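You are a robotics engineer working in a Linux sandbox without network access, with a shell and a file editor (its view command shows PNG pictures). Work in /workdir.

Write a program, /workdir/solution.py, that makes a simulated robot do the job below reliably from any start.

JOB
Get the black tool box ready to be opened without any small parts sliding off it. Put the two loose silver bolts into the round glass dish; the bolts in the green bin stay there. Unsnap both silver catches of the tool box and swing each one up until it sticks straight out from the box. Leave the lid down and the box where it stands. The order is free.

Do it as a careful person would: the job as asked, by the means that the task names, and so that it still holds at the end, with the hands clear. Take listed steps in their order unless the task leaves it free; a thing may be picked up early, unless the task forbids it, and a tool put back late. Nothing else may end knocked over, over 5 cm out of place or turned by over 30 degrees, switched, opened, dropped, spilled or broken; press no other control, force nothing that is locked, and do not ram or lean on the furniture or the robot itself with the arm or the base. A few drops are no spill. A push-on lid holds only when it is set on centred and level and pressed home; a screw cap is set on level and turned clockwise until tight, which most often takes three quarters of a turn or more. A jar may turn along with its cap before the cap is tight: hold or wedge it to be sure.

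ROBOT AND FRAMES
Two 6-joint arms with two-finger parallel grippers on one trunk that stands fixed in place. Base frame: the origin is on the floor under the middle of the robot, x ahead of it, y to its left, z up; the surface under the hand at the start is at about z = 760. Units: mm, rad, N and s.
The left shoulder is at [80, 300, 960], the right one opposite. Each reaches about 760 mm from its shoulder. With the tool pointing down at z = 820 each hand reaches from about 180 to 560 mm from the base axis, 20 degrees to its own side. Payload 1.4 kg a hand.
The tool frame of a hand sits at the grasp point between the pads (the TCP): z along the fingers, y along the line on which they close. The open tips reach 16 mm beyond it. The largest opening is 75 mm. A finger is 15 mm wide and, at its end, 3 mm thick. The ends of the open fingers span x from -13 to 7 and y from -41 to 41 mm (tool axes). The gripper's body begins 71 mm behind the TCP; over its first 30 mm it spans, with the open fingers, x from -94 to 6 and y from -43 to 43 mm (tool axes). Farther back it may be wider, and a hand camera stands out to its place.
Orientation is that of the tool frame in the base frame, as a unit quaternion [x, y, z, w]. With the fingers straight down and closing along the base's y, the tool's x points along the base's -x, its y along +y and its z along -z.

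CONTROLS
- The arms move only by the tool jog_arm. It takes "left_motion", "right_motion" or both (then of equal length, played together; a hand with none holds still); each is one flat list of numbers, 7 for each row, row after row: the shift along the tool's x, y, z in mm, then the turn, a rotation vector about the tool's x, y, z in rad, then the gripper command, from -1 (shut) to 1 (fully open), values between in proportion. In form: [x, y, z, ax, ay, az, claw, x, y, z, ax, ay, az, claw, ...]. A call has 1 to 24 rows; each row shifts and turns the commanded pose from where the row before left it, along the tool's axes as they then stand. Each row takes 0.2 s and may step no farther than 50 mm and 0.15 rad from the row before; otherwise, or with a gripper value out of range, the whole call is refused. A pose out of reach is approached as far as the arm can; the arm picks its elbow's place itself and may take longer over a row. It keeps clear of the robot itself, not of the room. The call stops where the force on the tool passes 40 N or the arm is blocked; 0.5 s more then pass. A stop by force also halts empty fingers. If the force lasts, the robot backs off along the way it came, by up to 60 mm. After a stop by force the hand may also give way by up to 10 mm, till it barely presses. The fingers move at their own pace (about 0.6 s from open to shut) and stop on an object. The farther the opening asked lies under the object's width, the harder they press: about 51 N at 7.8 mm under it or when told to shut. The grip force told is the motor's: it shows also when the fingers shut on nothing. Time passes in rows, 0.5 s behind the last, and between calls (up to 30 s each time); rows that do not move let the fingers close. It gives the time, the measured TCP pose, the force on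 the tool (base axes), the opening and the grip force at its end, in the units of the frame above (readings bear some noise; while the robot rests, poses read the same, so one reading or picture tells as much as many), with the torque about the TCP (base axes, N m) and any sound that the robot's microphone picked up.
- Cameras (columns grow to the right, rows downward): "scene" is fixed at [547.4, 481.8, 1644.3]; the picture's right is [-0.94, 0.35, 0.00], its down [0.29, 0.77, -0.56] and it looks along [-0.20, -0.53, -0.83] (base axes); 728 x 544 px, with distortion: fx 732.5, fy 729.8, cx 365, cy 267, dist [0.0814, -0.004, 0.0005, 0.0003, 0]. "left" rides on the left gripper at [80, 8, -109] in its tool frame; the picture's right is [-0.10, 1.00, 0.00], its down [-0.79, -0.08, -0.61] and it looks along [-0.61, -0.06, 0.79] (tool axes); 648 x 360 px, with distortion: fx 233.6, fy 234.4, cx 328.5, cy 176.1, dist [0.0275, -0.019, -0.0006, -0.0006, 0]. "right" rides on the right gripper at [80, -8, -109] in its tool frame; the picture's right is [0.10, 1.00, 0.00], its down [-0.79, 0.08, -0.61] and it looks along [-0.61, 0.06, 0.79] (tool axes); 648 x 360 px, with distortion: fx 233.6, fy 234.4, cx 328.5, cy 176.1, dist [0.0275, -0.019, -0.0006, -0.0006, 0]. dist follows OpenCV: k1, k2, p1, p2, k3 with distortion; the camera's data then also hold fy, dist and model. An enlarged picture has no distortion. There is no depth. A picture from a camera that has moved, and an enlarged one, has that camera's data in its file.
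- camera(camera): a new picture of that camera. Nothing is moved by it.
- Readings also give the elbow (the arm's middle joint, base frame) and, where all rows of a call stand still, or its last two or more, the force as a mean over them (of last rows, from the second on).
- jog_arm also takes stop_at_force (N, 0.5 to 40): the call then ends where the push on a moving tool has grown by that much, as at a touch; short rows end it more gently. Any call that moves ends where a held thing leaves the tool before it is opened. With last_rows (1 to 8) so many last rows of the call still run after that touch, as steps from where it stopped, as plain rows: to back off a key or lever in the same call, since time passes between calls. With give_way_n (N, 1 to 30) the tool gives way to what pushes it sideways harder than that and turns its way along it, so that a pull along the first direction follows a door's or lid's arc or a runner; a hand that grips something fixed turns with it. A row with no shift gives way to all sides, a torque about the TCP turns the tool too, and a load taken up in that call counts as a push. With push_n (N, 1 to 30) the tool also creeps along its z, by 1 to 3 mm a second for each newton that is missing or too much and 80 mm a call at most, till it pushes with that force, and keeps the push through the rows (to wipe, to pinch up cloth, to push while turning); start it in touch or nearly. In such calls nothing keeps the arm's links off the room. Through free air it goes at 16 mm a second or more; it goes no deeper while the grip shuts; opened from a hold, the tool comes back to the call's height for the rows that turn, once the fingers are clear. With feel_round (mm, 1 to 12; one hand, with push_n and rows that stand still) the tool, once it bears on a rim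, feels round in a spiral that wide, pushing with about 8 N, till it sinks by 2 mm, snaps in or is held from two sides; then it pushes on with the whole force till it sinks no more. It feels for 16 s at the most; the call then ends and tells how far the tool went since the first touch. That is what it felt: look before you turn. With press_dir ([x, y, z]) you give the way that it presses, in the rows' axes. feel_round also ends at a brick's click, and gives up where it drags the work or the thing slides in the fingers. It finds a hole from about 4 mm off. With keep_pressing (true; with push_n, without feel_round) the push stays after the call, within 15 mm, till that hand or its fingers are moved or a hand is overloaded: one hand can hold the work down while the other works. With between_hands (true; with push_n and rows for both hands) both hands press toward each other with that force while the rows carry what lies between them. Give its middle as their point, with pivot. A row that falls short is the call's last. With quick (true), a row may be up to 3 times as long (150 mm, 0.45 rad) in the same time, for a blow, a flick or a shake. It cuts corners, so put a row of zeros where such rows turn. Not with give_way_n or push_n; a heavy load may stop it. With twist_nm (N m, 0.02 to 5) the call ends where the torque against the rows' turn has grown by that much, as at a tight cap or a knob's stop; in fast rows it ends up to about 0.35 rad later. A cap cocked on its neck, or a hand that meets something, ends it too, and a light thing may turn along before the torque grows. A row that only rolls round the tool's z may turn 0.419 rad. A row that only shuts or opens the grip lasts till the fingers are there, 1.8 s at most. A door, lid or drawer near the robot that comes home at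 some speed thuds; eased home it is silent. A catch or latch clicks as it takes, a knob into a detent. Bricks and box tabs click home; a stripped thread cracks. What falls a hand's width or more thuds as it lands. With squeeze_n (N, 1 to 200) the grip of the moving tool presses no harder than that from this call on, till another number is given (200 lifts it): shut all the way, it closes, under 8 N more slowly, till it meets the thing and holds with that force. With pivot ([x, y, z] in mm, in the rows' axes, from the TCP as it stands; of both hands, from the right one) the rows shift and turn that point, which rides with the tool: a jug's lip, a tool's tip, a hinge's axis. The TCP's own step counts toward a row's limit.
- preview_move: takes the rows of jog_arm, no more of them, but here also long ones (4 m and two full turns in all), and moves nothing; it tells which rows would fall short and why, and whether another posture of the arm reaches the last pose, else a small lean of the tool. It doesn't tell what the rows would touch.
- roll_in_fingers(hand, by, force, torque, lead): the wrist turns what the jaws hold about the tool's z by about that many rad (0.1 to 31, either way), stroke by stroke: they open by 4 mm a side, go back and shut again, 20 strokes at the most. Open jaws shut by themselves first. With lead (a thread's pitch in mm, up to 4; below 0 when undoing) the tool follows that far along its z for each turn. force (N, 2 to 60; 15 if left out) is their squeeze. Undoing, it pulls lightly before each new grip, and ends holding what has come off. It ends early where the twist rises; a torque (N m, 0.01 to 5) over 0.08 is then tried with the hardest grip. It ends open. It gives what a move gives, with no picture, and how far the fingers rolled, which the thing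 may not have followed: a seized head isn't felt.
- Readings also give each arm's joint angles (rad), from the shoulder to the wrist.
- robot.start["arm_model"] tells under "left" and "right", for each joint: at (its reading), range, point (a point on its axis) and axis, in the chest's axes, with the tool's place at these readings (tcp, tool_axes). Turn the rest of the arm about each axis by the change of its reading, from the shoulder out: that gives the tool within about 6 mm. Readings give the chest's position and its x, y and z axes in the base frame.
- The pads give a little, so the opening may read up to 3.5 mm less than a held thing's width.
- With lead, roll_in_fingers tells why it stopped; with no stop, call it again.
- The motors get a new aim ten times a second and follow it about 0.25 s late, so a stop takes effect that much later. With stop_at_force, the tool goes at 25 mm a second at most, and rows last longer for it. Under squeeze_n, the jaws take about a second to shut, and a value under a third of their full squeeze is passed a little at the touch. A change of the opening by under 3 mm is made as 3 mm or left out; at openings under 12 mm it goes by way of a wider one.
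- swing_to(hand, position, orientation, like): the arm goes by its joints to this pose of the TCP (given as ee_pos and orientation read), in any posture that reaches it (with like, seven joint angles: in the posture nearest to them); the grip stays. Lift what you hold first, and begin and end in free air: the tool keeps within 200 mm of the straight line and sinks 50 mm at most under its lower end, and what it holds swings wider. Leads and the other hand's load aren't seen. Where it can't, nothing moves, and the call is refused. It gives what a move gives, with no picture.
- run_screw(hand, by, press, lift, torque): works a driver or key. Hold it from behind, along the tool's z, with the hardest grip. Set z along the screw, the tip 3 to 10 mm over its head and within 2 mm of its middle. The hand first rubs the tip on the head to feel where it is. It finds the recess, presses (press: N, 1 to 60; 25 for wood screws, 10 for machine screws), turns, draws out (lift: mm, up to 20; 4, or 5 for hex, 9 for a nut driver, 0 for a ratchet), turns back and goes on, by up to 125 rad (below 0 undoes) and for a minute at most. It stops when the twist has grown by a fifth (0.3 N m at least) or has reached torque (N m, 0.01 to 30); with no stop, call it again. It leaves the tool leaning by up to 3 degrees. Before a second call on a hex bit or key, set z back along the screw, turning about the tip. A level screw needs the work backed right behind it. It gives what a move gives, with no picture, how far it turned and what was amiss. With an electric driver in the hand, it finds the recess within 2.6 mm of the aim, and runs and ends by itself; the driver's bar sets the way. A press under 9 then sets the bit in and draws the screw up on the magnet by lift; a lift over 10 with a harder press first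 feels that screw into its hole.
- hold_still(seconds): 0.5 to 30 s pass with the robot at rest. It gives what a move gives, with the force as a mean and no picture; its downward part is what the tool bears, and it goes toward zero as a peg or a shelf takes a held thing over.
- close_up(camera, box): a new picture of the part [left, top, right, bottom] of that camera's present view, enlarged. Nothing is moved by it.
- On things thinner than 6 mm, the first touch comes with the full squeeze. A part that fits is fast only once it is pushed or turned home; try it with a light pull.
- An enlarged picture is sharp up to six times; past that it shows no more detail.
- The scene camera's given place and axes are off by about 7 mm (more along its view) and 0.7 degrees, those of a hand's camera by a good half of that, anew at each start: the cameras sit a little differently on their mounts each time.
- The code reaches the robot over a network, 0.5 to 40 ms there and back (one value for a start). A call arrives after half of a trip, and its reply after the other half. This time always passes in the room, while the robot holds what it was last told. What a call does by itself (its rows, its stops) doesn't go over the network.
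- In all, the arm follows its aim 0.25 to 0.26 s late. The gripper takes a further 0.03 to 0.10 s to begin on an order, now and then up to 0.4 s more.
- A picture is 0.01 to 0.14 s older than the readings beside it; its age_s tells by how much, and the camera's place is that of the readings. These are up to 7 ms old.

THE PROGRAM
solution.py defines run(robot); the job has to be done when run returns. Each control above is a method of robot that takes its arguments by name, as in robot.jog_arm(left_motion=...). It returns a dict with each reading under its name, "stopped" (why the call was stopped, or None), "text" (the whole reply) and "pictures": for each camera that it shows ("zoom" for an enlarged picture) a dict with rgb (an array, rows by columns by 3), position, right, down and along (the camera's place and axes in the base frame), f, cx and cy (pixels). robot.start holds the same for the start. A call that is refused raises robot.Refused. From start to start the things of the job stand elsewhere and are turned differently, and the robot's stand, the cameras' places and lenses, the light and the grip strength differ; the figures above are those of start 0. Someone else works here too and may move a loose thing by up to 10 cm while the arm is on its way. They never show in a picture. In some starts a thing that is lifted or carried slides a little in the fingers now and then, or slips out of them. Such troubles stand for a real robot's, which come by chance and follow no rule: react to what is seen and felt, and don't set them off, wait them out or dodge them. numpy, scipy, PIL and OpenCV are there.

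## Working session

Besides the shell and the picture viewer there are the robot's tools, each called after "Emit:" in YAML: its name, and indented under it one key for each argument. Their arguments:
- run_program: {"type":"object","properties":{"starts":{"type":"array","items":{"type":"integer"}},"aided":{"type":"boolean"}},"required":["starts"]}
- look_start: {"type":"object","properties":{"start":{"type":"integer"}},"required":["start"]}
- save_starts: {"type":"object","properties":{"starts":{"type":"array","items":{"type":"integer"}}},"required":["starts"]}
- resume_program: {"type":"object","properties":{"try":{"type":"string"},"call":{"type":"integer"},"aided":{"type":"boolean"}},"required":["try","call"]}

Start 0 reads:
t: 0.0
left_ee_pos: [306.2, 299.5, 884.5]
left_orientation: [0.005, 1.0, 0.003, 0.001]
left_force: [-0.5, -0.2, 0.0]
left_wrist_torque: [0.04, 0.01, -0.03]
left_opening: 74.9
left_grasp_force: 0.0
left_joint angles: [0.007, 0.14, 0.0, 2.065, 0.935, 1.578, -0.003]
left_elbow: [116.7, 300.2, 1221.0]
right_ee_pos: [393.8, -300.1, 884.6]
right_orientation: [-0.004, 1.0, -0.004, -0.006]
right_force: [-0.1, -0.5, 0.0]
right_wrist_torque: [-0.02, 0.0, 0.02]
right_opening: 74.9
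right_grasp_force: 0.1
right_joint angles: [0.005, 0.468, 0.0, 1.63, 1.058, 1.58, -0.003]
right_elbow: [199.1, -299.1, 1196.0]
chest position: [0.1, 0.0, 960.1]
chest axes: [[1.0, 0.0, 0.0], [0.0, 1.0, 0.0], [0.0, 0.0, 1.0]]
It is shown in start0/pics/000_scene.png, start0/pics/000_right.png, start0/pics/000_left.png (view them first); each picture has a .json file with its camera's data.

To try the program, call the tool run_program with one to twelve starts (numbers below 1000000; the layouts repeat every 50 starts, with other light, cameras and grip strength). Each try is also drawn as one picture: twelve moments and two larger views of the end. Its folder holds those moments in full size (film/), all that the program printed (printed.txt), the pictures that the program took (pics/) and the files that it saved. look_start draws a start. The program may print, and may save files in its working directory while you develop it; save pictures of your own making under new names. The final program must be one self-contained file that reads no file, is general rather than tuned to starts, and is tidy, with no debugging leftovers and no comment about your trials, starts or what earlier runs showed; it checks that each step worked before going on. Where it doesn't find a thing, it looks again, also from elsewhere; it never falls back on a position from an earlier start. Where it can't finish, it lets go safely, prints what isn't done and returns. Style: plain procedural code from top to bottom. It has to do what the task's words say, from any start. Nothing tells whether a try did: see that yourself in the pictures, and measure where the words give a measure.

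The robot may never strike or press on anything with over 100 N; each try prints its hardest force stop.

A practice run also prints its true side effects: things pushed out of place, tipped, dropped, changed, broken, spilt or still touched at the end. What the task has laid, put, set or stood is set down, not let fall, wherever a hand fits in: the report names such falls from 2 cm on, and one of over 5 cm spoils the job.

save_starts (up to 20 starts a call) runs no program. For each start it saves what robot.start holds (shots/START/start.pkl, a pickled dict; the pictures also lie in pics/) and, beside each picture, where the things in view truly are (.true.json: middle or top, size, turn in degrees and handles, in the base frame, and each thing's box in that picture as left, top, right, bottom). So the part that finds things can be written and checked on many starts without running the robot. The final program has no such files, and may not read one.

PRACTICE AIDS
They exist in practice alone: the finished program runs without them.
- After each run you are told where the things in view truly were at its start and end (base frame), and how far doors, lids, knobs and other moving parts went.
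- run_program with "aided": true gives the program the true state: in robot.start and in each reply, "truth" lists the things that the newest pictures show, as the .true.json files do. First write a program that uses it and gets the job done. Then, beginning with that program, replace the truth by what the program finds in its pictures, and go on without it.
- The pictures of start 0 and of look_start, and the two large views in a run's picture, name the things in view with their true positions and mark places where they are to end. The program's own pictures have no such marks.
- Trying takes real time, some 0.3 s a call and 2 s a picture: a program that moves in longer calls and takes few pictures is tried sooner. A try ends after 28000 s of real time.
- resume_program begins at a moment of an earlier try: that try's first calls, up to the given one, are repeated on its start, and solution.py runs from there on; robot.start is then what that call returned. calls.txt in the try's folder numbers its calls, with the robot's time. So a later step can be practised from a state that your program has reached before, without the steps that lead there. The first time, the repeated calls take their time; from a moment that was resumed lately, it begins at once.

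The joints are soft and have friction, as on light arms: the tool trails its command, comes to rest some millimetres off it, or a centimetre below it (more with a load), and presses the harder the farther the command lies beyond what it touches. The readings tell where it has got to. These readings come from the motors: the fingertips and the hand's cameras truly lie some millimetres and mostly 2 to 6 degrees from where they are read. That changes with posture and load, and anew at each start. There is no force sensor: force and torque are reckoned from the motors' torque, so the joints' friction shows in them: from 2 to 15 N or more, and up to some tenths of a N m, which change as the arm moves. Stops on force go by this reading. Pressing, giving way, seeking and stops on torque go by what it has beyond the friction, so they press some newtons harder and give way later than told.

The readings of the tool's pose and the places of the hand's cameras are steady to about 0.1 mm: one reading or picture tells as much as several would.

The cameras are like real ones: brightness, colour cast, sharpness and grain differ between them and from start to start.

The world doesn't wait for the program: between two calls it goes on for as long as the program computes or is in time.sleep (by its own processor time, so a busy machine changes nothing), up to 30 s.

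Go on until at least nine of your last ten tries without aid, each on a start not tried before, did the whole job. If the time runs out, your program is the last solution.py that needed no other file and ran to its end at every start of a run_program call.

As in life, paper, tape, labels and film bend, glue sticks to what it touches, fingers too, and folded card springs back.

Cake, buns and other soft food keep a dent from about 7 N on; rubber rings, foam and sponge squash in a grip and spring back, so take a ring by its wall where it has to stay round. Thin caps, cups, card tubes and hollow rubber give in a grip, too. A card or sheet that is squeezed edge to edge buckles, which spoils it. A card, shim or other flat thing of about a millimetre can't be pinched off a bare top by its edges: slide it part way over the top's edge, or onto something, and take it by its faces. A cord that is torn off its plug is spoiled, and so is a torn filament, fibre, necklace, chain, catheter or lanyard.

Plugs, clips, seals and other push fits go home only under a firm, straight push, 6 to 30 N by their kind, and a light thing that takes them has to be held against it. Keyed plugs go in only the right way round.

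```bash
cd /workdir; ls -laR . | head -50; cat start0/pics/*.json; nproc; free -g; python3 -V; python3 -c "import cv2, scipy, numpy; print(cv2.__version__, scipy.__version__, numpy.__version__)"
```

```text
.:
total 16
drwxr-xr-x  4 agent agent 4096 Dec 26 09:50 .
drwxr-xr-x 22 root  root  4096 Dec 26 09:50 ..
drwxr-xr-x  2 agent agent 4096 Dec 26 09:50 pics
drwxr-xr-x  3 agent agent 4096 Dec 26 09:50 start0

./pics:
total 8
drwxr-xr-x 2 agent agent 4096 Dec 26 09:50 .
drwxr-xr-x 4 agent agent 4096 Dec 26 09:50 ..

./start0:
total 12
drwxr-xr-x 3 agent agent 4096 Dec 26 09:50 .
drwxr-xr-x 4 agent agent 4096 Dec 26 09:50 ..
drwxr-xr-x 2 agent agent 4096 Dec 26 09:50 pics

./start0/pics:
total 1252
drwxr-xr-x 2 agent agent   4096 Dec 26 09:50 .
drwxr-xr-x 3 agent agent   4096 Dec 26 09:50 ..
-rw-r--r-- 1 agent agent    275 Jan  1  1970 000_left.json
-rw-r--r-- 1 agent agent 337509 Jan  1  1970 000_left.png
-rw-r--r-- 1 agent agent    274 Jan  1  1970 000_right.json
-rw-r--r-- 1 agent agent 282700 Jan  1  1970 000_right.png
-rw-r--r-- 1 agent agent    272 Jan  1  1970 000_scene.json
-rw-r--r-- 1 agent agent 633735 Jan  1  1970 000_scene.png
{"position": [226.5, 306.9, 992.8], "right": [0.1076, 0.9942, 0.0082], "down": [0.7856, -0.0902, 0.6122], "along": [0.6094, -0.0594, -0.7907], "f": 233.6, "cx": 328.5, "cy": 176.1, "fy": 234.4, "dist": [0.0275, -0.019, -0.0006, -0.0006, 0], "model": "radial", "age_s": 0.127}{"position": [315.2, -307.8, 994.9], "right": [-0.1059, 0.9944, -0.0056], "down": [0.7948, 0.088, 0.6005], "along": [0.5975, 0.0591, -0.7996], "f": 233.6, "cx": 328.5, "cy": 176.1, "fy": 234.4, "dist": [0.0275, -0.019, -0.0006, -0.0006, 0], "model": "radial", "age_s": 0.11}{"position": [547.4, 481.8, 1644.3], "right": [-0.9367, 0.3501, 0.0], "down": [0.2895, 0.7746,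 -0.5623], "along": [-0.1969, -0.5267, -0.827], "f": 732.5, "cx": 365.0, "cy": 267.0, "fy": 729.8, "dist": [0.0814, -0.004, 0.0005, 0.0003, 0], "model": "radial", "age_s": 0.121}2
               total        used        free      shared  buff/cache   available
Mem:               3           0           3           0           0           3
Swap:              0           0           0
Python 3.13.15
4.12.0 1.16.1 2.3.5
```

View /workdir/start0/pics/000_scene.png

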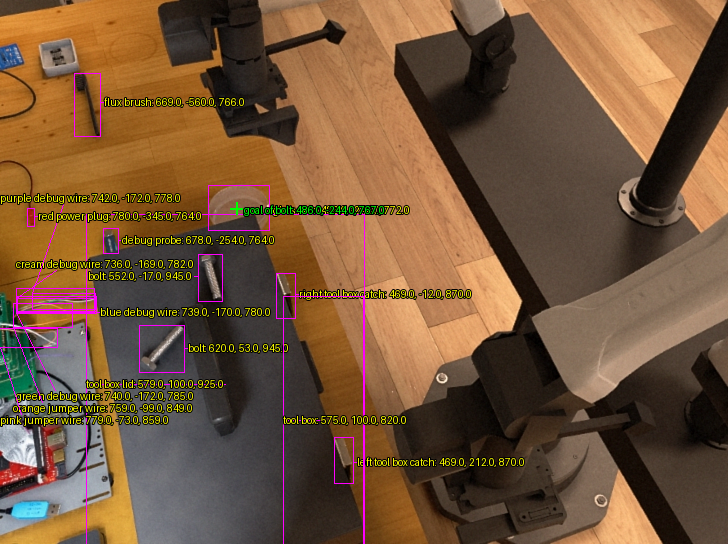

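View /workdir/start0/pics/000_right.png

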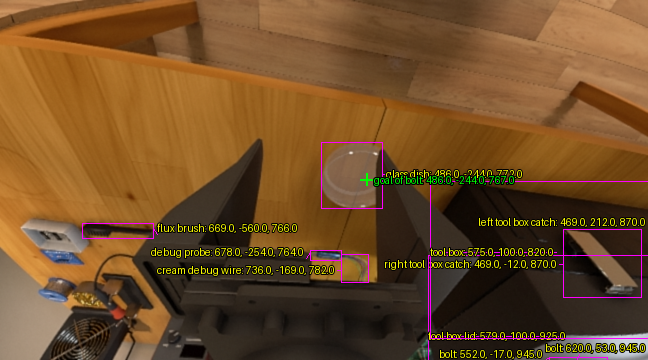

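View /workdir/start0/pics/000_left.png

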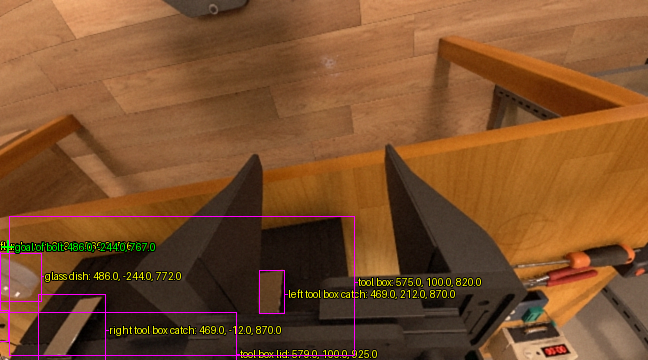

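Emit:
save_starts:
  starts: [0,1,2,3,4,5,6,7,8,9,10,11,12,13,14,15,16,17,18,19]

```text
shots/0: start.pkl, pics/000_scene.true.json, pics/000_right.true.json, pics/000_left.true.json
shots/1: start.pkl, pics/000_scene.true.json, pics/000_right.true.json, pics/000_left.true.json
shots/2: start.pkl, pics/000_scene.true.json, pics/000_right.true.json, pics/000_left.true.json
shots/3: start.pkl, pics/000_scene.true.json, pics/000_right.true.json, pics/000_left.true.json
shots/4: start.pkl, pics/000_scene.true.json, pics/000_right.true.json, pics/000_left.true.json
shots/5: start.pkl, pics/000_scene.true.json, pics/000_right.true.json, pics/000_left.true.json
shots/6: start.pkl, pics/000_scene.true.json, pics/000_right.true.json, pics/000_left.true.json
shots/7: start.pkl, pics/000_scene.true.json, pics/000_right.true.json, pics/000_left.true.json
shots/8: start.pkl, pics/000_scene.true.json, pics/000_right.true.json, pics/000_left.true.json
shots/9: start.pkl, pics/000_scene.true.json, pics/000_right.true.json, pics/000_left.true.json
shots/10: start.pkl, pics/000_scene.true.json, pics/000_right.true.json, pics/000_left.true.json
shots/11: start.pkl, pics/000_scene.true.json, pics/000_right.true.json, pics/000_left.true.json
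shots/12: start.pkl, pics/000_scene.true.json, pics/000_right.true.json, pics/000_left.true.json
shots/13: start.pkl, pics/000_scene.true.json, pics/000_right.true.json, pics/000_left.true.json
shots/14: start.pkl, pics/000_scene.true.json, pics/000_right.true.json, pics/000_left.true.json
shots/15: start.pkl, pics/000_scene.true.json, pics/000_right.true.json, pics/000_left.true.json
shots/16: start.pkl, pics/000_scene.true.json, pics/000_right.true.json, pics/000_left.true.json
shots/17: start.pkl, pics/000_scene.true.json, pics/000_right.true.json, pics/000_left.true.json
shots/18: start.pkl, pics/000_scene.true.json, pics/000_right.true.json, pics/000_left.true.json
shots/19: start.pkl, pics/000_scene.true.json, pics/000_right.true.json, pics/000_left.true.json
```

```bash
cd /workdir; ls -R shots | head -40; cat shots/0/pics/*scene*.true.json 2>/dev/null || find . -name "*.true.json" | head
```

```text
shots:
0
1
10
11
12
13
14
15
16
17
18
19
2
3
4
5
6
7
8
9

shots/0:
pics
start.pkl

shots/0/pics:
000_left.json
000_left.png
000_left.true.json
000_right.json
000_right.png
000_right.true.json
000_scene.json
000_scene.png
000_scene.true.json

shots/1:
pics
start.pkl
{"time_s": 0.0, "things": [{"name": "bolt", "centre": [552.0, -17.0, 945.0], "size": [58.0, 20.0, 17.0], "yaw": 89.0, "tilt": 0, "foot_top_z": [936.0, 953.0], "box": [198, 254, 222, 301]}, {"name": "glass dish", "centre": [486.0, -244.0, 772.0], "size": [90.0, 88.0, 24.0], "yaw": 27.0, "tilt": 0, "foot_top_z": [760.0, 784.0], "box": [208, 185, 269, 230]}, {"name": "bolt", "centre": [620.0, 53.0, 945.0], "size": [58.0, 20.0, 17.0], "yaw": -141.0, "tilt": 0, "foot_top_z": [936.0, 953.0], "box": [139, 325, 184, 372]}, {"name": "right tool box catch", "centre": [469.0, -12.0, 870.0], "handles": [[468.0, -12.0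, 842.0]], "moves": "turns", "axis": [0.0, 1.0, 0.0], "pivot": [477.0, -12.0, 898.0], "now": -0.0, "shut_open": [0.0, 100.0], "box": [276, 273, 295, 318]}, {"name": "left tool box catch", "centre": [469.0, 212.0, 870.0], "handles": [[468.0, 212.0, 842.0]], "moves": "turns", "axis": [0.0, 1.0, 0.0], "pivot": [477.0, 212.0, 898.0], "now": -0.0, "shut_open": [0.0, 100.0], "box": [334, 437, 353, 483]}, {"name": "debug probe", "centre": [678.0, -254.0, 764.0], "size": [54.0, 16.0, 8.0], "yaw": -90.0, "tilt": 0, "foot_top_z": [760.0, 768.0], "box": [103, 228, 118, 253]}, {"name": "tool box lid", "centre": [579.0, 100.0, 925.0], "handles": [[472.0, 100.0, 886.0]], "moves": "turns", "axis": [0.0, 1.0, 0.0], "pivot": [682.0, 100.0, 881.0], "now": -0.0, "shut_open": [0.0, 105.0], "box": [86, 214, 364, 550]}, {"name": "tool box", "centre": [575.0, 100.0, 820.0], "size": [400.0, 209.0, 120.0], "yaw": -90.0, "tilt": 0, "foot_top_z": [760.0, 880.0], "box": [283, 296, 363, 547]}, {"name": "cream debug wire", "centre": [736.0, -169.0, 782.0], "corners": [[812.0, -130.0, 822.0], [812.0, -127.0, 822.0], [676.0, -203.0, 762.0], [674.0, -227.0, 764.0]], "top_z": 822.0, "box": [16, 298, 96, 311]}, {"name": "green debug wire", "centre": [740.0, -172.0, 785.0], "corners": [[804.0, -130.0, 822.0], [804.0, -127.0, 822.0], [681.0, -215.0, 763.0], [682.0, -227.0, 764.0]], "top_z": 822.0, "box": [16, 288, 94, 312]}, {"name": "blue debug wire", "centre": [739.0, -170.0, 780.0], "corners": [[807.0, -130.0, 822.0], [807.0, -127.0, 822.0], [679.0, -212.0, 763.0], [679.0, -227.0, 764.0]], "top_z": 822.0, "box": [17, 296, 96, 313]}, {"name": "purple debug wire", "centre": [742.0, -172.0, 778.0], "corners": [[810.0, -130.0, 822.0], [809.0, -127.0, 822.0], [677.0, -212.0, 763.0], [677.0, -227.0, 764.0]], "top_z":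 822.0, "box": [32, 293, 95, 309]}, {"name": "red power plug", "centre": [780.0, -345.0, 764.0], "size": [7.0, 7.0, 30.0], "yaw": -90.0, "tilt": 90, "foot_top_z": [760.0, 767.0], "box": [27, 208, 34, 226]}, {"name": "flux brush", "centre": [669.0, -560.0, 766.0], "size": [150.0, 14.0, 19.0], "yaw": -90.0, "tilt": 90, "foot_top_z": [758.0, 775.0], "box": [74, 73, 100, 136]}, {"name": "orange jumper wire", "centre": [759.0, -99.0, 849.0], "corners": [[803.0, -104.0, 849.0], [777.0, -77.0, 868.0], [729.0, -94.0, 840.0], [751.0, -117.0, 842.0]], "top_z": 868.0, "box": [13, 303, 72, 327]}, {"name": "pink jumper wire", "centre": [779.0, -73.0, 859.0], "corners": [[818.0, -55.0, 901.0], [818.0, -55.0, 901.0], [757.0, -93.0, 812.0], [757.0, -94.0, 815.0]], "top_z": 907.0, "box": [-15, 328, 57, 347]}]}
```

Emit:
save_starts:
  starts: [20,21,22,23,24,25,26,27,28,29,30,31,32,33,34,35,36,37,38,39]

```text
shots/20: start.pkl, pics/000_scene.true.json, pics/000_right.true.json, pics/000_left.true.json
shots/21: start.pkl, pics/000_scene.true.json, pics/000_right.true.json, pics/000_left.true.json
shots/22: start.pkl, pics/000_scene.true.json, pics/000_right.true.json, pics/000_left.true.json
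shots/23: start.pkl, pics/000_scene.true.json, pics/000_right.true.json, pics/000_left.true.json
shots/24: start.pkl, pics/000_scene.true.json, pics/000_right.true.json, pics/000_left.true.json
shots/25: start.pkl, pics/000_scene.true.json, pics/000_right.true.json, pics/000_left.true.json
shots/26: start.pkl, pics/000_scene.true.json, pics/000_right.true.json, pics/000_left.true.json
shots/27: start.pkl, pics/000_scene.true.json, pics/000_right.true.json, pics/000_left.true.json
shots/28: start.pkl, pics/000_scene.true.json, pics/000_right.true.json, pics/000_left.true.json
shots/29: start.pkl, pics/000_scene.true.json, pics/000_right.true.json, pics/000_left.true.json
shots/30: start.pkl, pics/000_scene.true.json, pics/000_right.true.json, pics/000_left.true.json
shots/31: start.pkl, pics/000_scene.true.json, pics/000_right.true.json, pics/000_left.true.json
shots/32: start.pkl, pics/000_scene.true.json, pics/000_right.true.json, pics/000_left.true.json
shots/33: start.pkl, pics/000_scene.true.json, pics/000_right.true.json, pics/000_left.true.json
shots/34: start.pkl, pics/000_scene.true.json, pics/000_right.true.json, pics/000_left.true.json
shots/35: start.pkl, pics/000_scene.true.json, pics/000_right.true.json, pics/000_left.true.json
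shots/36: start.pkl, pics/000_scene.true.json, pics/000_right.true.json, pics/000_left.true.json
shots/37: start.pkl, pics/000_scene.true.json, pics/000_right.true.json, pics/000_left.true.json
shots/38: start.pkl, pics/000_scene.true.json, pics/000_right.true.json, pics/000_left.true.json
shots/39: start.pkl, pics/000_scene.true.json, pics/000_right.true.json, pics/000_left.true.json
```

```bash
cd /workdir; cat > tab.py <<'E'
import json,glob,pickle,os
for s in sorted(int(x) for x in os.listdir('shots')):
    T={}
    for c in ['scene','left','right']:
        for t in json.load(open(f'shots/{s}/pics/000_{c}.true.json'))['things']:
            T[(t['name'],tuple(t['centre']))]=t
    d=pickle.load(open(f'shots/{s}/start.pkl','rb'))
    print('---',s, d['left_ee_pos'], d['right_ee_pos'], d['pictures']['scene']['position'])
    for (n,c),t in sorted(T.items()):
        if any(k in n for k in ['bolt','dish','tool box','bin']):
            print('   ',n,c,t.get('size',''),t.get('yaw',''),t.get('pivot',''),t.get('axis',''),t.get('foot_top_z',''))
E
python3 tab.py | head -220; python3 -c "
import pickle
d=pickle.load(open('/workdir/shots/0/start.pkl','rb'))
for k,v in d.items():
    if k!='pictures': print(k,v)
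print({k:v for k,v in d['pictures']['left'].items() if k!='rgb'})
"
```

```text
--- 0 [306.2, 299.5, 884.5] [393.8, -300.1, 884.6] [ 547.4  481.8 1644.3]
    bolt (552.0, -17.0, 945.0) [58.0, 20.0, 17.0] 89.0   [936.0, 953.0]
    bolt (620.0, 53.0, 945.0) [58.0, 20.0, 17.0] -141.0   [936.0, 953.0]
    glass dish (486.0, -244.0, 772.0) [90.0, 88.0, 24.0] 27.0   [760.0, 784.0]
    left tool box catch (469.0, 212.0, 870.0)   [477.0, 212.0, 898.0] [0.0, 1.0, 0.0] 
    right tool box catch (469.0, -12.0, 870.0)   [477.0, -12.0, 898.0] [0.0, 1.0, 0.0] 
    tool box (575.0, 100.0, 820.0) [400.0, 209.0, 120.0] -90.0   [760.0, 880.0]
    tool box lid (579.0, 100.0, 925.0)   [682.0, 100.0, 881.0] [0.0, 1.0, 0.0] 
--- 1 [399.1, 300.3, 885.2] [396.9, -300.5, 884.4] [ 191.2 -576.7 1582.3]
    bolt (577.0, 68.0, 945.0) [58.0, 20.0, 17.0] -124.0   [936.0, 953.0]
    bolt (673.0, -85.0, 945.0) [58.0, 20.0, 17.0] 164.0   [936.0, 953.0]
    glass dish (536.0, -321.0, 772.0) [90.0, 88.0, 24.0] -96.0   [760.0, 784.0]
    left tool box catch (519.0, 212.0, 870.0)   [527.0, 212.0, 898.0] [0.0, 1.0, 0.0] 
    right tool box catch (519.0, -12.0, 870.0)   [527.0, -12.0, 898.0] [0.0, 1.0, 0.0] 
    tool box (625.0, 100.0, 820.0) [400.0, 209.0, 120.0] -90.0   [760.0, 880.0]
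    tool box lid (629.0, 100.0, 925.0)   [732.0, 100.0, 881.0] [0.0, 1.0, 0.0] 
--- 2 [393.8, 299.6, 887.8] [397.8, -300.9, 885.0] [  628.4 -1098.6  1615.2]
    bolt (601.0, -50.0, 945.0) [58.0, 20.0, 17.0] 124.0   [936.0, 953.0]
    bolt (663.0, -53.0, 945.0) [58.0, 20.0, 17.0] -122.0   [936.0, 953.0]
    glass dish (569.0, -349.0, 772.0) [90.0, 88.0, 24.0] -47.0   [760.0, 784.0]
    left tool box catch (569.0, 162.0, 870.0)   [577.0, 162.0, 898.0] [0.0, 1.0, 0.0] 
    right tool box catch (569.0, -62.0, 870.0)   [577.0, -62.0, 898.0] [0.0, 1.0, 0.0] 
    tool box (675.0, 50.0, 820.0) [400.0, 209.0, 120.0] -90.0   [760.0, 880.0]
    tool box lid (679.0, 50.0, 925.0)   [782.0, 50.0, 881.0] [0.0, 1.0, 0.0] 
--- 3 [398.3, 297.5, 885.8] [398.0, -299.6, 884.3] [ 569.6 -753.1 1654.8]
    bolt (612.0, 12.0, 945.0) [58.0, 20.0, 17.0] -96.0   [936.0, 953.0]
    bolt (736.0, -3.0, 945.0) [58.0, 20.0, 17.0] -58.0   [936.0, 953.0]
    glass dish (688.0, -425.0, 772.0) [90.0, 88.0, 24.0] 51.0   [760.0, 784.0]
    left tool box catch (569.0, 112.0, 870.0)   [577.0, 112.0, 898.0] [0.0, 1.0, 0.0] 
    right tool box catch (569.0, -112.0, 870.0)   [577.0, -112.0, 898.0] [0.0, 1.0, 0.0] 
    tool box (675.0, 0.0, 820.0) [400.0, 209.0, 120.0] -90.0   [760.0, 880.0]
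    tool box lid (679.0, 0.0, 925.0)   [782.0, 0.0, 881.0] [0.0, 1.0, 0.0] 
--- 4 [397.7, 299.8, 885.0] [397.8, -302.4, 884.3] [ 538.8  449.7 1689.4]
    bolt (601.0, -80.0, 945.0) [58.0, 20.0, 17.0] -85.0   [936.0, 953.0]
    bolt (637.0, -166.0, 945.0) [58.0, 20.0, 17.0] 42.0   [936.0, 953.0]
    glass dish (494.0, -378.0, 772.0) [90.0, 88.0, 24.0] 143.0   [760.0, 784.0]
    left tool box catch (469.0, 112.0, 870.0)   [477.0, 112.0, 898.0] [0.0, 1.0, 0.0] 
    right tool box catch (469.0, -112.0, 870.0)   [477.0, -112.0, 898.0] [0.0, 1.0, 0.0] 
    tool box (575.0, 0.0, 820.0) [400.0, 209.0, 120.0] -90.0   [760.0, 880.0]
    tool box lid (579.0, 0.0, 925.0)   [682.0, 0.0, 881.0] [0.0, 1.0, 0.0] 
--- 5 [398.3, 299.0, 885.2] [398.0, -297.0, 884.6] [ 486.9 -535.8 1552.4]
    bolt (658.0, 0.0, 945.0) [58.0, 20.0, 17.0] -66.0   [936.0, 953.0]
    bolt (738.0, -24.0, 945.0) [58.0, 20.0, 17.0] -139.0   [936.0, 953.0]
    glass dish (625.0, -170.0, 772.0) [90.0, 88.0, 24.0] -97.0   [760.0, 784.0]
    left tool box catch (569.0, 212.0, 870.0)   [577.0, 212.0, 898.0] [0.0, 1.0, 0.0] 
    right tool box catch (569.0, -12.0, 870.0)   [577.0, -12.0, 898.0] [0.0, 1.0, 0.0] 
    tool box (675.0, 100.0, 820.0) [400.0, 209.0, 120.0] -90.0   [760.0, 880.0]
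    tool box lid (679.0, 100.0, 925.0)   [782.0, 100.0, 881.0] [0.0, 1.0, 0.0] 
--- 6 [393.0, 301.0, 890.9] [396.8, -298.1, 884.6] [ 571.4  775.2 1903.4]
    bolt (513.0, -6.0, 945.0) [58.0, 20.0, 17.0] 130.0   [936.0, 953.0]
    bolt (583.0, -105.0, 945.0) [58.0, 20.0, 17.0] 157.0   [936.0, 953.0]
    glass dish (543.0, -337.0, 772.0) [90.0, 88.0, 24.0] 29.0   [760.0, 784.0]
    left tool box catch (469.0, 112.0, 870.0)   [477.0, 112.0, 898.0] [0.0, 1.0, 0.0] 
    right tool box catch (469.0, -112.0, 870.0)   [477.0, -112.0, 898.0] [0.0, 1.0, 0.0] 
    tool box (575.0, 0.0, 820.0) [400.0, 209.0, 120.0] -90.0   [760.0, 880.0]
    tool box lid (579.0, 0.0, 925.0)   [682.0, 0.0, 881.0] [0.0, 1.0, 0.0] 
--- 7 [398.8, 300.8, 885.0] [396.6, -299.8, 884.1] [ 601.5 1104.9 2140.4]
    bolt (551.0, -172.0, 943.0) [58.0, 20.0, 17.0] 3.0   [930.0, 955.0]
    bolt (673.0, -107.0, 945.0) [58.0, 20.0, 17.0] -11.0   [936.0, 953.0]
    glass dish (599.0, -345.0, 772.0) [90.0, 88.0, 24.0] -68.0   [760.0, 784.0]
    left tool box catch (519.0, 112.0, 870.0)   [527.0, 112.0, 898.0] [0.0, 1.0, 0.0] 
    right tool box catch (519.0, -112.0, 870.0)   [527.0, -112.0, 898.0] [0.0, 1.0, 0.0] 
    tool box (625.0, 0.0, 820.0) [400.0, 209.0, 120.0] -90.0   [760.0, 880.0]
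    tool box lid (629.0, 0.0, 925.0)   [732.0, 0.0, 881.0] [0.0, 1.0, 0.0] 
--- 8 [397.0, 299.5, 885.4] [398.2, -299.8, 884.2] [ 166.3  -23.5 1811.8]
    bolt (574.0, -115.0, 945.0) [58.0, 20.0, 17.0] -145.0   [936.0, 953.0]
    bolt (680.0, -39.0, 945.0) [58.0, 20.0, 17.0] -7.0   [936.0, 953.0]
    glass dish (667.0, -260.0, 772.0) [90.0, 88.0, 24.0] 87.0   [760.0, 784.0]
    left tool box catch (519.0, 162.0, 870.0)   [527.0, 162.0, 898.0] [0.0, 1.0, 0.0] 
    right tool box catch (519.0, -62.0, 870.0)   [527.0, -62.0, 898.0] [0.0, 1.0, 0.0] 
    tool box (625.0, 50.0, 820.0) [400.0, 209.0, 120.0] -90.0   [760.0, 880.0]
    tool box lid (629.0, 50.0, 925.0)   [732.0, 50.0, 881.0] [0.0, 1.0, 0.0] 
--- 9 [394.1, 304.0, 887.8] [397.9, -302.8, 884.6] [ 414.8  704.2 1973.1]
    bolt (611.0, -168.0, 945.0) [58.0, 20.0, 17.0] -59.0   [936.0, 953.0]
    bolt (632.0, -69.0, 945.0) [58.0, 20.0, 17.0] 173.0   [936.0, 953.0]
    glass dish (533.0, -423.0, 772.0) [90.0, 88.0, 24.0] -128.0   [760.0, 784.0]
    left tool box catch (469.0, 112.0, 870.0)   [477.0, 112.0, 898.0] [0.0, 1.0, 0.0] 
    right tool box catch (469.0, -112.0, 870.0)   [477.0, -112.0, 898.0] [0.0, 1.0, 0.0] 
    tool box (575.0, 0.0, 820.0) [400.0, 209.0, 120.0] -90.0   [760.0, 880.0]
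    tool box lid (579.0, 0.0, 925.0)   [682.0, 0.0, 881.0] [0.0, 1.0, 0.0] 
--- 10 [397.6, 302.7, 885.2] [398.4, -299.4, 884.3] [ 474.6 -699.6 1586. ]
    bolt (581.0, 18.0, 945.0) [58.0, 20.0, 17.0] -7.0   [936.0, 953.0]
    bolt (598.0, -92.0, 945.0) [58.0, 20.0, 17.0] -105.0   [936.0, 953.0]
    glass dish (666.0, -315.0, 772.0) [90.0, 88.0, 24.0] -88.0   [760.0, 784.0]
    left tool box catch (519.0, 162.0, 870.0)   [527.0, 162.0, 898.0] [0.0, 1.0, 0.0] 
    right tool box catch (519.0, -62.0, 870.0)   [527.0, -62.0, 898.0] [0.0, 1.0, 0.0] 
    tool box (625.0, 50.0, 820.0) [400.0, 209.0, 120.0] -90.0   [760.0, 880.0]
    tool box lid (629.0, 50.0, 925.0)   [732.0, 50.0, 881.0] [0.0, 1.0, 0.0] 
--- 11 [397.4, 300.4, 885.6] [398.0, -299.8, 884.2] [ 542.6 -558.3 1672.1]
    bolt (604.0, 20.0, 945.0) [58.0, 20.0, 17.0] -98.0   [936.0, 953.0]
    bolt (616.0, -53.0, 945.0) [58.0, 20.0, 17.0] 136.0   [936.0, 953.0]
    glass dish (651.0, -253.0, 772.0) [90.0, 88.0, 24.0] 131.0   [760.0, 784.0]
    left tool box catch (519.0, 162.0, 870.0)   [527.0, 162.0, 898.0] [0.0, 1.0, 0.0] 
    right tool box catch (519.0, -62.0, 870.0)   [527.0, -62.0, 898.0] [0.0, 1.0, 0.0] 
    tool box (625.0, 50.0, 820.0) [400.0, 209.0, 120.0] -90.0   [760.0, 880.0]
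    tool box lid (629.0, 50.0, 925.0)   [732.0, 50.0, 881.0] [0.0, 1.0, 0.0] 
--- 12 [397.2, 298.5, 885.8] [398.1, -299.1, 884.7] [  663.3 -1150.5  2065.5]
    bolt (546.0, -48.0, 945.0) [58.0, 20.0, 17.0] 105.0   [936.0, 953.0]
    bolt (667.0, -63.0, 945.0) [58.0, 20.0, 17.0] 135.0   [936.0, 953.0]
    glass dish (575.0, -247.0, 772.0) [90.0, 88.0, 24.0] -165.0   [760.0, 784.0]
    left tool box catch (519.0, 212.0, 870.0)   [527.0, 212.0, 898.0] [0.0, 1.0, 0.0] 
    right tool box catch (519.0, -12.0, 870.0)   [527.0, -12.0, 898.0] [0.0, 1.0, 0.0] 
    tool box (625.0, 100.0, 820.0) [400.0, 209.0, 120.0] -90.0   [760.0, 880.0]
    tool box lid (629.0, 100.0, 925.0)   [732.0, 100.0, 881.0] [0.0, 1.0, 0.0] 
--- 13 [397.8, 300.0, 884.8] [398.3, -300.9, 883.9] [ 469.3 -707.3 1979.3]
    bolt (575.0, 29.0, 945.0) [58.0, 20.0, 17.0] 73.0   [936.0, 953.0]
    bolt (618.0, -74.0, 945.0) [58.0, 20.0, 17.0] -77.0   [936.0, 953.0]
    glass dish (603.0, -246.0, 772.0) [90.0, 88.0, 24.0] -129.0   [760.0, 784.0]
    left tool box catch (519.0, 212.0, 870.0)   [527.0, 212.0, 898.0] [0.0, 1.0, 0.0] 
    right tool box catch (519.0, -12.0, 870.0)   [527.0, -12.0, 898.0] [0.0, 1.0, 0.0] 
    tool box (625.0, 100.0, 820.0) [400.0, 209.0, 120.0] -90.0   [760.0, 880.0]
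    tool box lid (629.0, 100.0, 925.0)   [732.0, 100.0, 881.0] [0.0, 1.0, 0.0] 
--- 14 [396.7, 300.4, 884.5] [397.1, -299.8, 884.4] [ 614.  -977.8 1634.8]
    bolt (636.0, -43.0, 945.0) [58.0, 20.0, 17.0] 59.0   [936.0, 953.0]
    bolt (691.0, -126.0, 945.0) [58.0, 20.0, 17.0] -129.0   [936.0, 953.0]
    glass dish (556.0, -246.0, 772.0) [90.0, 88.0, 24.0] -131.0   [760.0, 784.0]
    left tool box catch (569.0, 162.0, 870.0)   [577.0, 162.0, 898.0] [0.0, 1.0, 0.0] 
    right tool box catch (569.0, -62.0, 870.0)   [577.0, -62.0, 898.0] [0.0, 1.0, 0.0] 
    tool box (675.0, 50.0, 820.0) [400.0, 209.0, 120.0] -90.0   [760.0, 880.0]
    tool box lid (679.0, 50.0, 925.0)   [782.0, 50.0, 881.0] [0.0, 1.0, 0.0] 
--- 15 [307.0, 300.9, 885.3] [398.2, -299.4, 884.6] [ 483.7 -754.1 1971.3]
    bolt (509.0, -115.0, 945.0) [58.0, 20.0, 17.0] 81.0   [936.0, 953.0]
    bolt (581.0, -110.0, 945.0) [58.0, 20.0, 17.0] 24.0   [936.0, 953.0]
    glass dish (579.0, -285.0, 772.0) [90.0, 88.0, 24.0] -78.0   [760.0, 784.0]
    left tool box catch (469.0, 162.0, 870.0)   [477.0, 162.0, 898.0] [0.0, 1.0, 0.0] 
    right tool box catch (469.0, -62.0, 870.0)   [477.0, -62.0, 898.0] [0.0, 1.0, 0.0] 
    tool box (575.0, 50.0, 820.0) [400.0, 209.0, 120.0] -90.0   [760.0, 880.0]
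    tool box lid (579.0, 50.0, 925.0)   [682.0, 50.0, 881.0] [0.0, 1.0, 0.0] 
--- 16 [395.9, 297.4, 887.4] [397.9, -302.8, 884.4] [ 614.   799.1 1856.6]
    bolt (596.0, -126.0, 945.0) [58.0, 20.0, 17.0] -96.0   [936.0, 953.0]
    bolt (702.0, -54.0, 945.0) [58.0, 20.0, 17.0] 61.0   [936.0, 953.0]
    glass dish (592.0, -381.0, 772.0) [90.0, 88.0, 24.0] -65.0   [760.0, 784.0]
    left tool box catch (569.0, 162.0, 870.0)   [577.0, 162.0, 898.0] [0.0, 1.0, 0.0] 
    right tool box catch (569.0, -62.0, 870.0)   [577.0, -62.0, 898.0] [0.0, 1.0, 0.0] 
    tool box (675.0, 50.0, 820.0) [400.0, 209.0, 120.0] -90.0   [760.0, 880.0]
    tool box lid (679.0, 50.0, 925.0)   [782.0, 50.0, 881.0] [0.0, 1.0, 0.0] 
--- 17 [304.3, 300.5, 885.8] [397.7, -301.0, 884.5] [ 577.2  940.7 1657.1]
    bolt (494.0, 30.0, 945.0) [58.0, 20.0, 17.0] -96.0   [936.0, 953.0]
    bolt (595.0, -20.0, 945.0) [58.0, 20.0, 17.0] 112.0   [936.0, 953.0]
    glass dish (451.0, -268.0, 772.0) [90.0, 88.0, 24.0] 110.0   [760.0, 784.0]
    left tool box catch (469.0, 212.0, 870.0)   [477.0, 212.0, 898.0] [0.0, 1.0, 0.0] 
    right tool box catch (469.0, -12.0, 870.0)   [477.0, -12.0, 898.0] [0.0, 1.0, 0.0] 
    tool box (575.0, 100.0, 820.0) [400.0, 209.0, 120.0] -90.0   [760.0, 880.0]
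    tool box lid (579.0, 100.0, 925.0)   [682.0, 100.0, 881.0] [0.0, 1.0, 0.0] 
--- 18 [305.6, 301.2, 885.3] [396.9, -299.5, 884.5] [ 577.3  545.2 1617.6]
    bolt (537.0, -1.0, 945.0) [58.0, 20.0, 17.0] 71.0   [936.0, 953.0]
    bolt (600.0, -106.0, 945.0) [58.0, 20.0, 17.0] 127.0   [936.0, 953.0]
    glass dish (526.0, -346.0, 772.0) [90.0, 88.0, 24.0] 18.0   [760.0, 784.0]
    left tool box catch (469.0, 162.0, 870.0)   [477.0, 162.0, 898.0] [0.0, 1.0, 0.0] 
    right tool box catch (469.0, -62.0, 870.0)   [477.0, -62.0, 898.0] [0.0, 1.0, 0.0] 
    tool box (575.0, 50.0, 820.0) [400.0, 209.0, 120.0] -90.0   [760.0, 880.0]
    tool box lid (579.0, 50.0, 925.0)   [682.0, 50.0, 881.0] [0.0, 1.0, 0.0] 
--- 19 [399.2, 301.9, 885.0] [398.7, -301.7, 884.4] [ 265.7 -528.  1638.1]
    bolt (581.0, -9.0, 945.0) [58.0, 20.0, 17.0] -66.0   [936.0, 953.0]
    bolt (698.0, 31.0, 945.0) [58.0, 20.0, 17.0] 138.0   [936.0, 953.0]
    glass dish (630.0, -269.0, 772.0) [90.0, 88.0, 24.0] -2.0   [760.0, 784.0]
    left tool box catch (519.0, 212.0, 870.0)   [527.0, 212.0, 898.0] [0.0, 1.0, 0.0] 
    right tool box catch (519.0, -12.0, 870.0)   [527.0, -12.0, 898.0] [0.0, 1.0, 0.0] 
    tool box (625.0, 100.0, 820.0) [400.0, 209.0, 120.0] -90.0   [760.0, 880.0]
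    tool box lid (629.0, 100.0, 925.0)   [732.0, 100.0, 881.0] [0.0, 1.0, 0.0] 
--- 20 [397.8, 298.6, 885.4] [399.1, -299.5, 884.5] [ 655.   792.9 1866.5]
    bolt (559.0, -89.0, 945.0) [58.0, 20.0, 17.0] -84.0   [936.0, 953.0]
    bolt (625.0, -111.0, 945.0) [58.0, 20.0, 17.0] 12.0   [936.0, 953.0]
    glass dish (569.0, -397.0, 772.0) [90.0, 88.0, 24.0] 25.0   [760.0, 784.0]
    left tool box catch (519.0, 112.0, 870.0)   [527.0, 112.0, 898.0] [0.0, 1.0, 0.0] 
    right tool box catch (519.0, -112.0, 870.0)   [527.0, -112.0, 898.0] [0.0, 1.0, 0.0] 
    tool box (625.0, 0.0, 820.0) [400.0, 209.0, 120.0] -90.0   [760.0, 880.0]
    tool box lid (629.0, 0.0, 925.0)   [732.0, 0.0, 881.0] [0.0, 1.0, 0.0] 
--- 21 [398.3, 297.8, 885.2] [397.0, -299.8, 884.2] [ 140.9 -481.3 1709.6]
    bolt (538.0, -21.0, 945.0) [58.0, 20.0, 17.0] -112.0   [936.0, 953.0]
    bolt (581.0, -157.0, 945.0) [58.0, 20.0, 17.0] -20.0   [936.0, 953.0]
    glass dish (608.0, -316.0, 772.0) [90.0, 88.0, 24.0] -90.0   [760.0, 784.0]
    left tool box catch (469.0, 112.0, 870.0)   [477.0, 112.0, 898.0] [0.0, 1.0, 0.0] 
    right tool box catch (469.0, -112.0, 870.0)   [477.0, -112.0, 898.0] [0.0, 1.0, 0.0] 
    tool box (575.0, 0.0, 820.0) [400.0, 209.0, 120.0] -90.0   [760.0, 880.0]
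    tool box lid (579.0, 0.0, 925.0)   [682.0, 0.0, 881.0] [0.0, 1.0, 0.0] 
--- 22 [398.4, 296.7, 884.4] [396.7, -297.5, 884.2] [ 445.4 -813.6 1838. ]
    bolt (620.0, -71.0, 945.0) [58.0, 20.0, 17.0] 62.0   [936.0, 953.0]
    bolt (757.0, 13.0, 945.0) [58.0, 20.0, 17.0] 31.0   [936.0, 953.0]
    glass dish (592.0, -250.0, 772.0) [90.0, 88.0, 24.0] 36.0   [760.0, 784.0]
    left tool box catch (569.0, 212.0, 870.0)   [577.0, 212.0, 898.0] [0.0, 1.0, 0.0] 
    right tool box catch (569.0, -12.0, 870.0)   [577.0, -12.0, 898.0] [0.0, 1.0, 0.0] 
    tool box (675.0, 100.0, 820.0) [400.0, 209.0, 120.0] -90.0   [760.0, 880.0]
    tool box lid (679.0, 100.0, 925.0)   [782.0, 100.0, 881.0] [0.0, 1.0, 0.0] 
--- 23 [397.0, 300.2, 886.0] [397.9, -302.7, 884.4] [ 503.  -687.6 1558.4]
    bolt (557.0, -121.0, 945.0) [58.0, 20.0, 17.0] 145.0   [936.0, 953.0]
    bolt (614.0, -49.0, 945.0) [58.0, 20.0, 17.0] -78.0   [936.0, 953.0]
    glass dish (605.0, -297.0, 772.0) [90.0, 88.0, 24.0] -82.0   [760.0, 784.0]
    left tool box catch (519.0, 162.0, 870.0)   [527.0, 162.0, 898.0] [0.0, 1.0, 0.0] 
    right tool box catch (519.0, -62.0, 870.0)   [527.0, -62.0, 898.0] [0.0, 1.0, 0.0] 
    tool box (625.0, 50.0, 820.0) [400.0, 209.0, 120.0] -90.0   [760.0, 880.0]
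    tool box lid (629.0, 50.0, 925.0)   [732.0, 50.0, 881.0] [0.0, 1.0, 0.0] 
--- 24 [306.0, 300.8, 885.1] [397.7, -300.9, 884.6] [ 187.4 -504.2 1640.9]
    bolt (522.0, 59.0, 945.0) [58.0, 20.0, 17.0] -136.0   [936.0, 953.0]
    bolt (638.0, 67.0, 945.0) [58.0, 20.0, 17.0] -51.0   [936.0, 953.0]
    glass dish (490.0, -286.0, 772.0) [90.0, 88.0, 24.0] 146.0   [760.0, 784.0]
    left tool box catch (469.0, 212.0, 870.0)   [477.0, 212.0, 898.0] [0.0, 1.0, 0.0] 
    right tool box catch (469.0, -12.0, 870.0)   [477.0, -12.0, 898.0] [0.0, 1.0, 0.0] 
    tool box (575.0, 100.0, 820.0) [400.0, 209.0, 120.0] -90.0   [760.0, 880.0]
    tool box lid (579.0, 100.0, 925.0)   [682.0, 100.0, 881.0] [0.0, 1.0, 0.0] 
--- 25 [397.4, 297.6, 885.3] [395.0, -300.8, 884.3] [ 342.9 -245.  1886.4]
    bolt (563.0, -98.0, 945.0) [58.0, 20.0, 17.0] 40.0   [936.0, 953.0]
    bolt (631.0, -33.0, 945.0) [58.0, 20.0, 17.0] 59.0   [936.0, 953.0]
    glass dish (570.0, -424.0, 772.0) [90.0, 88.0, 24.0] 91.0   [760.0, 784.0]
    left tool box catch (469.0, 112.0, 870.0)   [477.0, 112.0, 898.0] [0.0, 1.0, 0.0] 
    right tool box catch (469.0, -112.0, 870.0)   [477.0, -112.0, 898.0] [0.0, 1.0, 0.0] 
    tool box (575.0, 0.0, 820.0) [400.0, 209.0, 120.0] -90.0   [760.0, 880.0]
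    tool box lid (579.0, 0.0, 925.0)   [682.0, 0.0, 881.0] [0.0, 1.0, 0.0] 
--- 26 [398.0, 298.1, 886.0] [397.2, -299.4, 884.5] [ 646.3 -605.7 1510.9]
    bolt (610.0, 23.0, 945.0) [58.0, 20.0, 17.0] -151.0   [936.0, 953.0]
    bolt (739.0, -22.0, 945.0) [58.0, 20.0, 17.0] 131.0   [936.0, 953.0]
    glass dish (559.0, -239.0, 772.0) [90.0, 88.0, 24.0] 159.0   [760.0, 784.0]
    left tool box catch (569.0, 212.0, 870.0)   [577.0, 212.0, 898.0] [0.0, 1.0, 0.0] 
    right tool box catch (569.0, -12.0, 870.0)   [577.0, -12.0, 898.0] [0.0, 1.0, 0.0] 
    tool box (675.0, 100.0, 820.0) [400.0, 209.0, 120.0] -90.0   [760.0, 880.0]
    tool box lid (679.0, 100.0, 925.0)   [782.0, 100.0, 881.0] [0.0, 1.0, 0.0] 
--- 27 [306.1, 302.2, 885.2] [397.4, -303.6, 884.6] [ 261.7 -559.1 1725.9]
    bolt (523.0, -110.0, 945.0) [58.0, 20.0, 17.0] -177.0   [936.0, 953.0]
    bolt (540.0, 16.0, 945.0) [58.0, 20.0, 17.0] -109.0   [936.0, 953.0]
    glass dish (612.0, -346.0, 772.0) [90.0, 88.0, 24.0] -80.0   [760.0, 784.0]
stopped None
text t: 0.0
left_ee_pos: [306.2, 299.5, 884.5]
left_orientation: [0.005, 1.0, 0.003, 0.001]
left_force: [-0.5, -0.2, 0.0]
left_wrist_torque: [0.04, 0.01, -0.03]
left_opening: 74.9
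left_grasp_force: 0.0
left_joint angles: [0.007, 0.14, 0.0, 2.065, 0.935, 1.578, -0.003]
left_elbow: [116.7, 300.2, 1221.0]
right_ee_pos: [393.8, -300.1, 884.6]
right_orientation: [-0.004, 1.0, -0.004, -0.006]
right_force: [-0.1, -0.5, 0.0]
right_wrist_torque: [-0.02, 0.0, 0.02]
right_opening: 74.9
right_grasp_force: 0.1
right_joint angles: [0.005, 0.468, 0.0, 1.63, 1.058, 1.58, -0.003]
right_elbow: [199.1, -299.1, 1196.0]
chest position: [0.1, 0.0, 960.1]
chest axes: [[1.0, 0.0, 0.0], [0.0, 1.0, 0.0], [0.0, 0.0, 1.0]]
t 0.0
left_ee_pos [306.2, 299.5, 884.5]
left_orientation [0.005, 1.0, 0.003, 0.001]
left_force [-0.5, -0.2, 0.0]
left_wrist_torque [0.04, 0.01, -0.03]
left_opening 74.9
left_grasp_force 0.0
left_joint angles [0.007, 0.14, 0.0, 2.065, 0.935, 1.578, -0.003]
left_elbow [116.7, 300.2, 1221.0]
right_ee_pos [393.8, -300.1, 884.6]
right_orientation [-0.004, 1.0, -0.004, -0.006]
right_force [-0.1, -0.5, 0.0]
right_wrist_torque [-0.02, 0.0, 0.02]
right_opening 74.9
right_grasp_force 0.1
right_joint angles [0.005, 0.468, 0.0, 1.63, 1.058, 1.58, -0.003]
right_elbow [199.1, -299.1, 1196.0]
chest position [0.1, 0.0, 960.1]
chest axes [[1.0, 0.0, 0.0], [0.0, 1.0, 0.0], [0.0, 0.0, 1.0]]
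arm_model {'left': {'at': [0.00716, 0.1391, 0.0, 2.06472, 0.9355, 1.57778, -0.00279], 'range': [[-2.58309, 3.01942], [-1.53589, 2.05949], [0.0, 0.0], [0.03491, 3.05433], [-1.53589, 1.53589], [0.03491, 3.10669], [-2.05949, 2.05949]], 'point': [[60.0, 300.0, -40.9], [80.0, 299.8, 0.0], [80.0, 299.8, 0.0], [116.6, 299.6, 261.4], [349.6, 297.9, 164.9], [389.3, 297.6, 91.0], [349.9, 298.1, 55.6]], 'axis': [[0.0, 0.0, -1.0], [0.0072, 1.0, 0.0], [0.0, 0.0, 0.0], [0.0072, 1.0, 0.0], [0.0072, 1.0, 0.0], [1.0, -0.0072, 0.0023], [-0.0023, -0.007, 1.0]], 'slides': [False, False, False, False, False, False, False], 'tcp': [306.2, 299.5, -75.5], 'tool_axes': [[-0.9999, 0.01, -0.0023], [0.01, 0.9999, 0.007], [0.0023, 0.007, -1.0]]}, 'right': {'at': [0.00471, 0.46792, 0.0, 1.62926, 1.05715, 1.57882, -0.00401], 'range': [[-2.58309, 3.01942], [-1.53589, 2.05949], [0.0, 0.0], [0.03491, 3.05433], [-1.53589, 1.53589], [0.03491, 3.10669], [-2.05949, 2.05949]], 'point': [[60.0, -300.0, -40.9], [80.0, -299.9, 0.0], [80.0, -299.9, 0.0], [199.1, -299.3, 235.6], [441.1, -298.2, 164.4], [479.6, -298.0, 89.9], [439.6, -298.5, 55.1]], 'axis': [[0.0, 0.0, 1.0], [-0.0048, 1.0, 0.0], [0.0, 0.0, 0.0], [-0.0048, 1.0, 0.0], [-0.0048, 1.0, 0.0], [-0.9999, -0.0048, 0.0129], [-0.0128, -0.0082, -0.9999]], 'slides': [False, False, False, False, False, False, False], 'tcp': [394.0, -299.9, -75.3], 'tool_axes': [[-0.9999, -0.0088, 0.0129], [-0.0089, 0.9999, -0.008], [-0.0128, -0.0082, -0.9999]]}}
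{'position': array([226.5, 306.9, 992.8]), 'right': array([0.1076, 0.9942, 0.0082]), 'down': array([ 0.7856, -0.0902,  0.6122]), 'along': array([ 0.6094, -0.0594, -0.7907]), 'f': 233.6, 'cx': 328.5, 'cy': 176.1, 'fy': 234.4, 'dist': array([ 0.0275, -0.019 , -0.0006, -0.0006,  0.    ]), 'model': 'radial', 'age_s': 0.127}Exception ignored on flushing sys.stdout:
BrokenPipeError: [Errno 32] Broken pipe
```

```bash
cd /workdir; cat > mont.py <<'E'
import pickle,sys,cv2,numpy as np
def mont(ims,cols,scale=1.0):
    ims=[cv2.resize(i,None,fx=scale,fy=scale,interpolation=cv2.INTER_AREA if scale<1 else cv2.INTER_CUBIC) for i in ims]
    h=max(i.shape[0] for i in ims); w=max(i.shape[1] for i in ims)
    rows=(len(ims)+cols-1)//cols
    M=np.zeros((rows*h,cols*w,3),np.uint8)
    for k,i in enumerate(ims):
        M[k//cols*h:k//cols*h+i.shape[0],k%cols*w:k%cols*w+i.shape[1]]=i
    return M
if __name__=='__main__':
    cam=sys.argv[1]; ss=[int(x) for x in sys.argv[4:]]
    ims=[]
    for s in ss:
        d=pickle.load(open(f'shots/{s}/start.pkl','rb'))
        im=d['pictures'][cam]['rgb'][...,::-1].copy()
        cv2.putText(im,str(s),(5,25),0,1,(0,255,255),2)
        ims.append(im)
    cv2.imwrite('/tmp/m.png',mont(ims,int(sys.argv[2]),float(sys.argv[3])))
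E
python3 mont.py scene 3 0.85 0 1 2 3 4 5 6 7 8; cp /tmp/m.png /tmp/m1.png; python3 mont.py right 3 0.9 0 1 2 3 4 5 6 7 8
```

```text
(no output)
```

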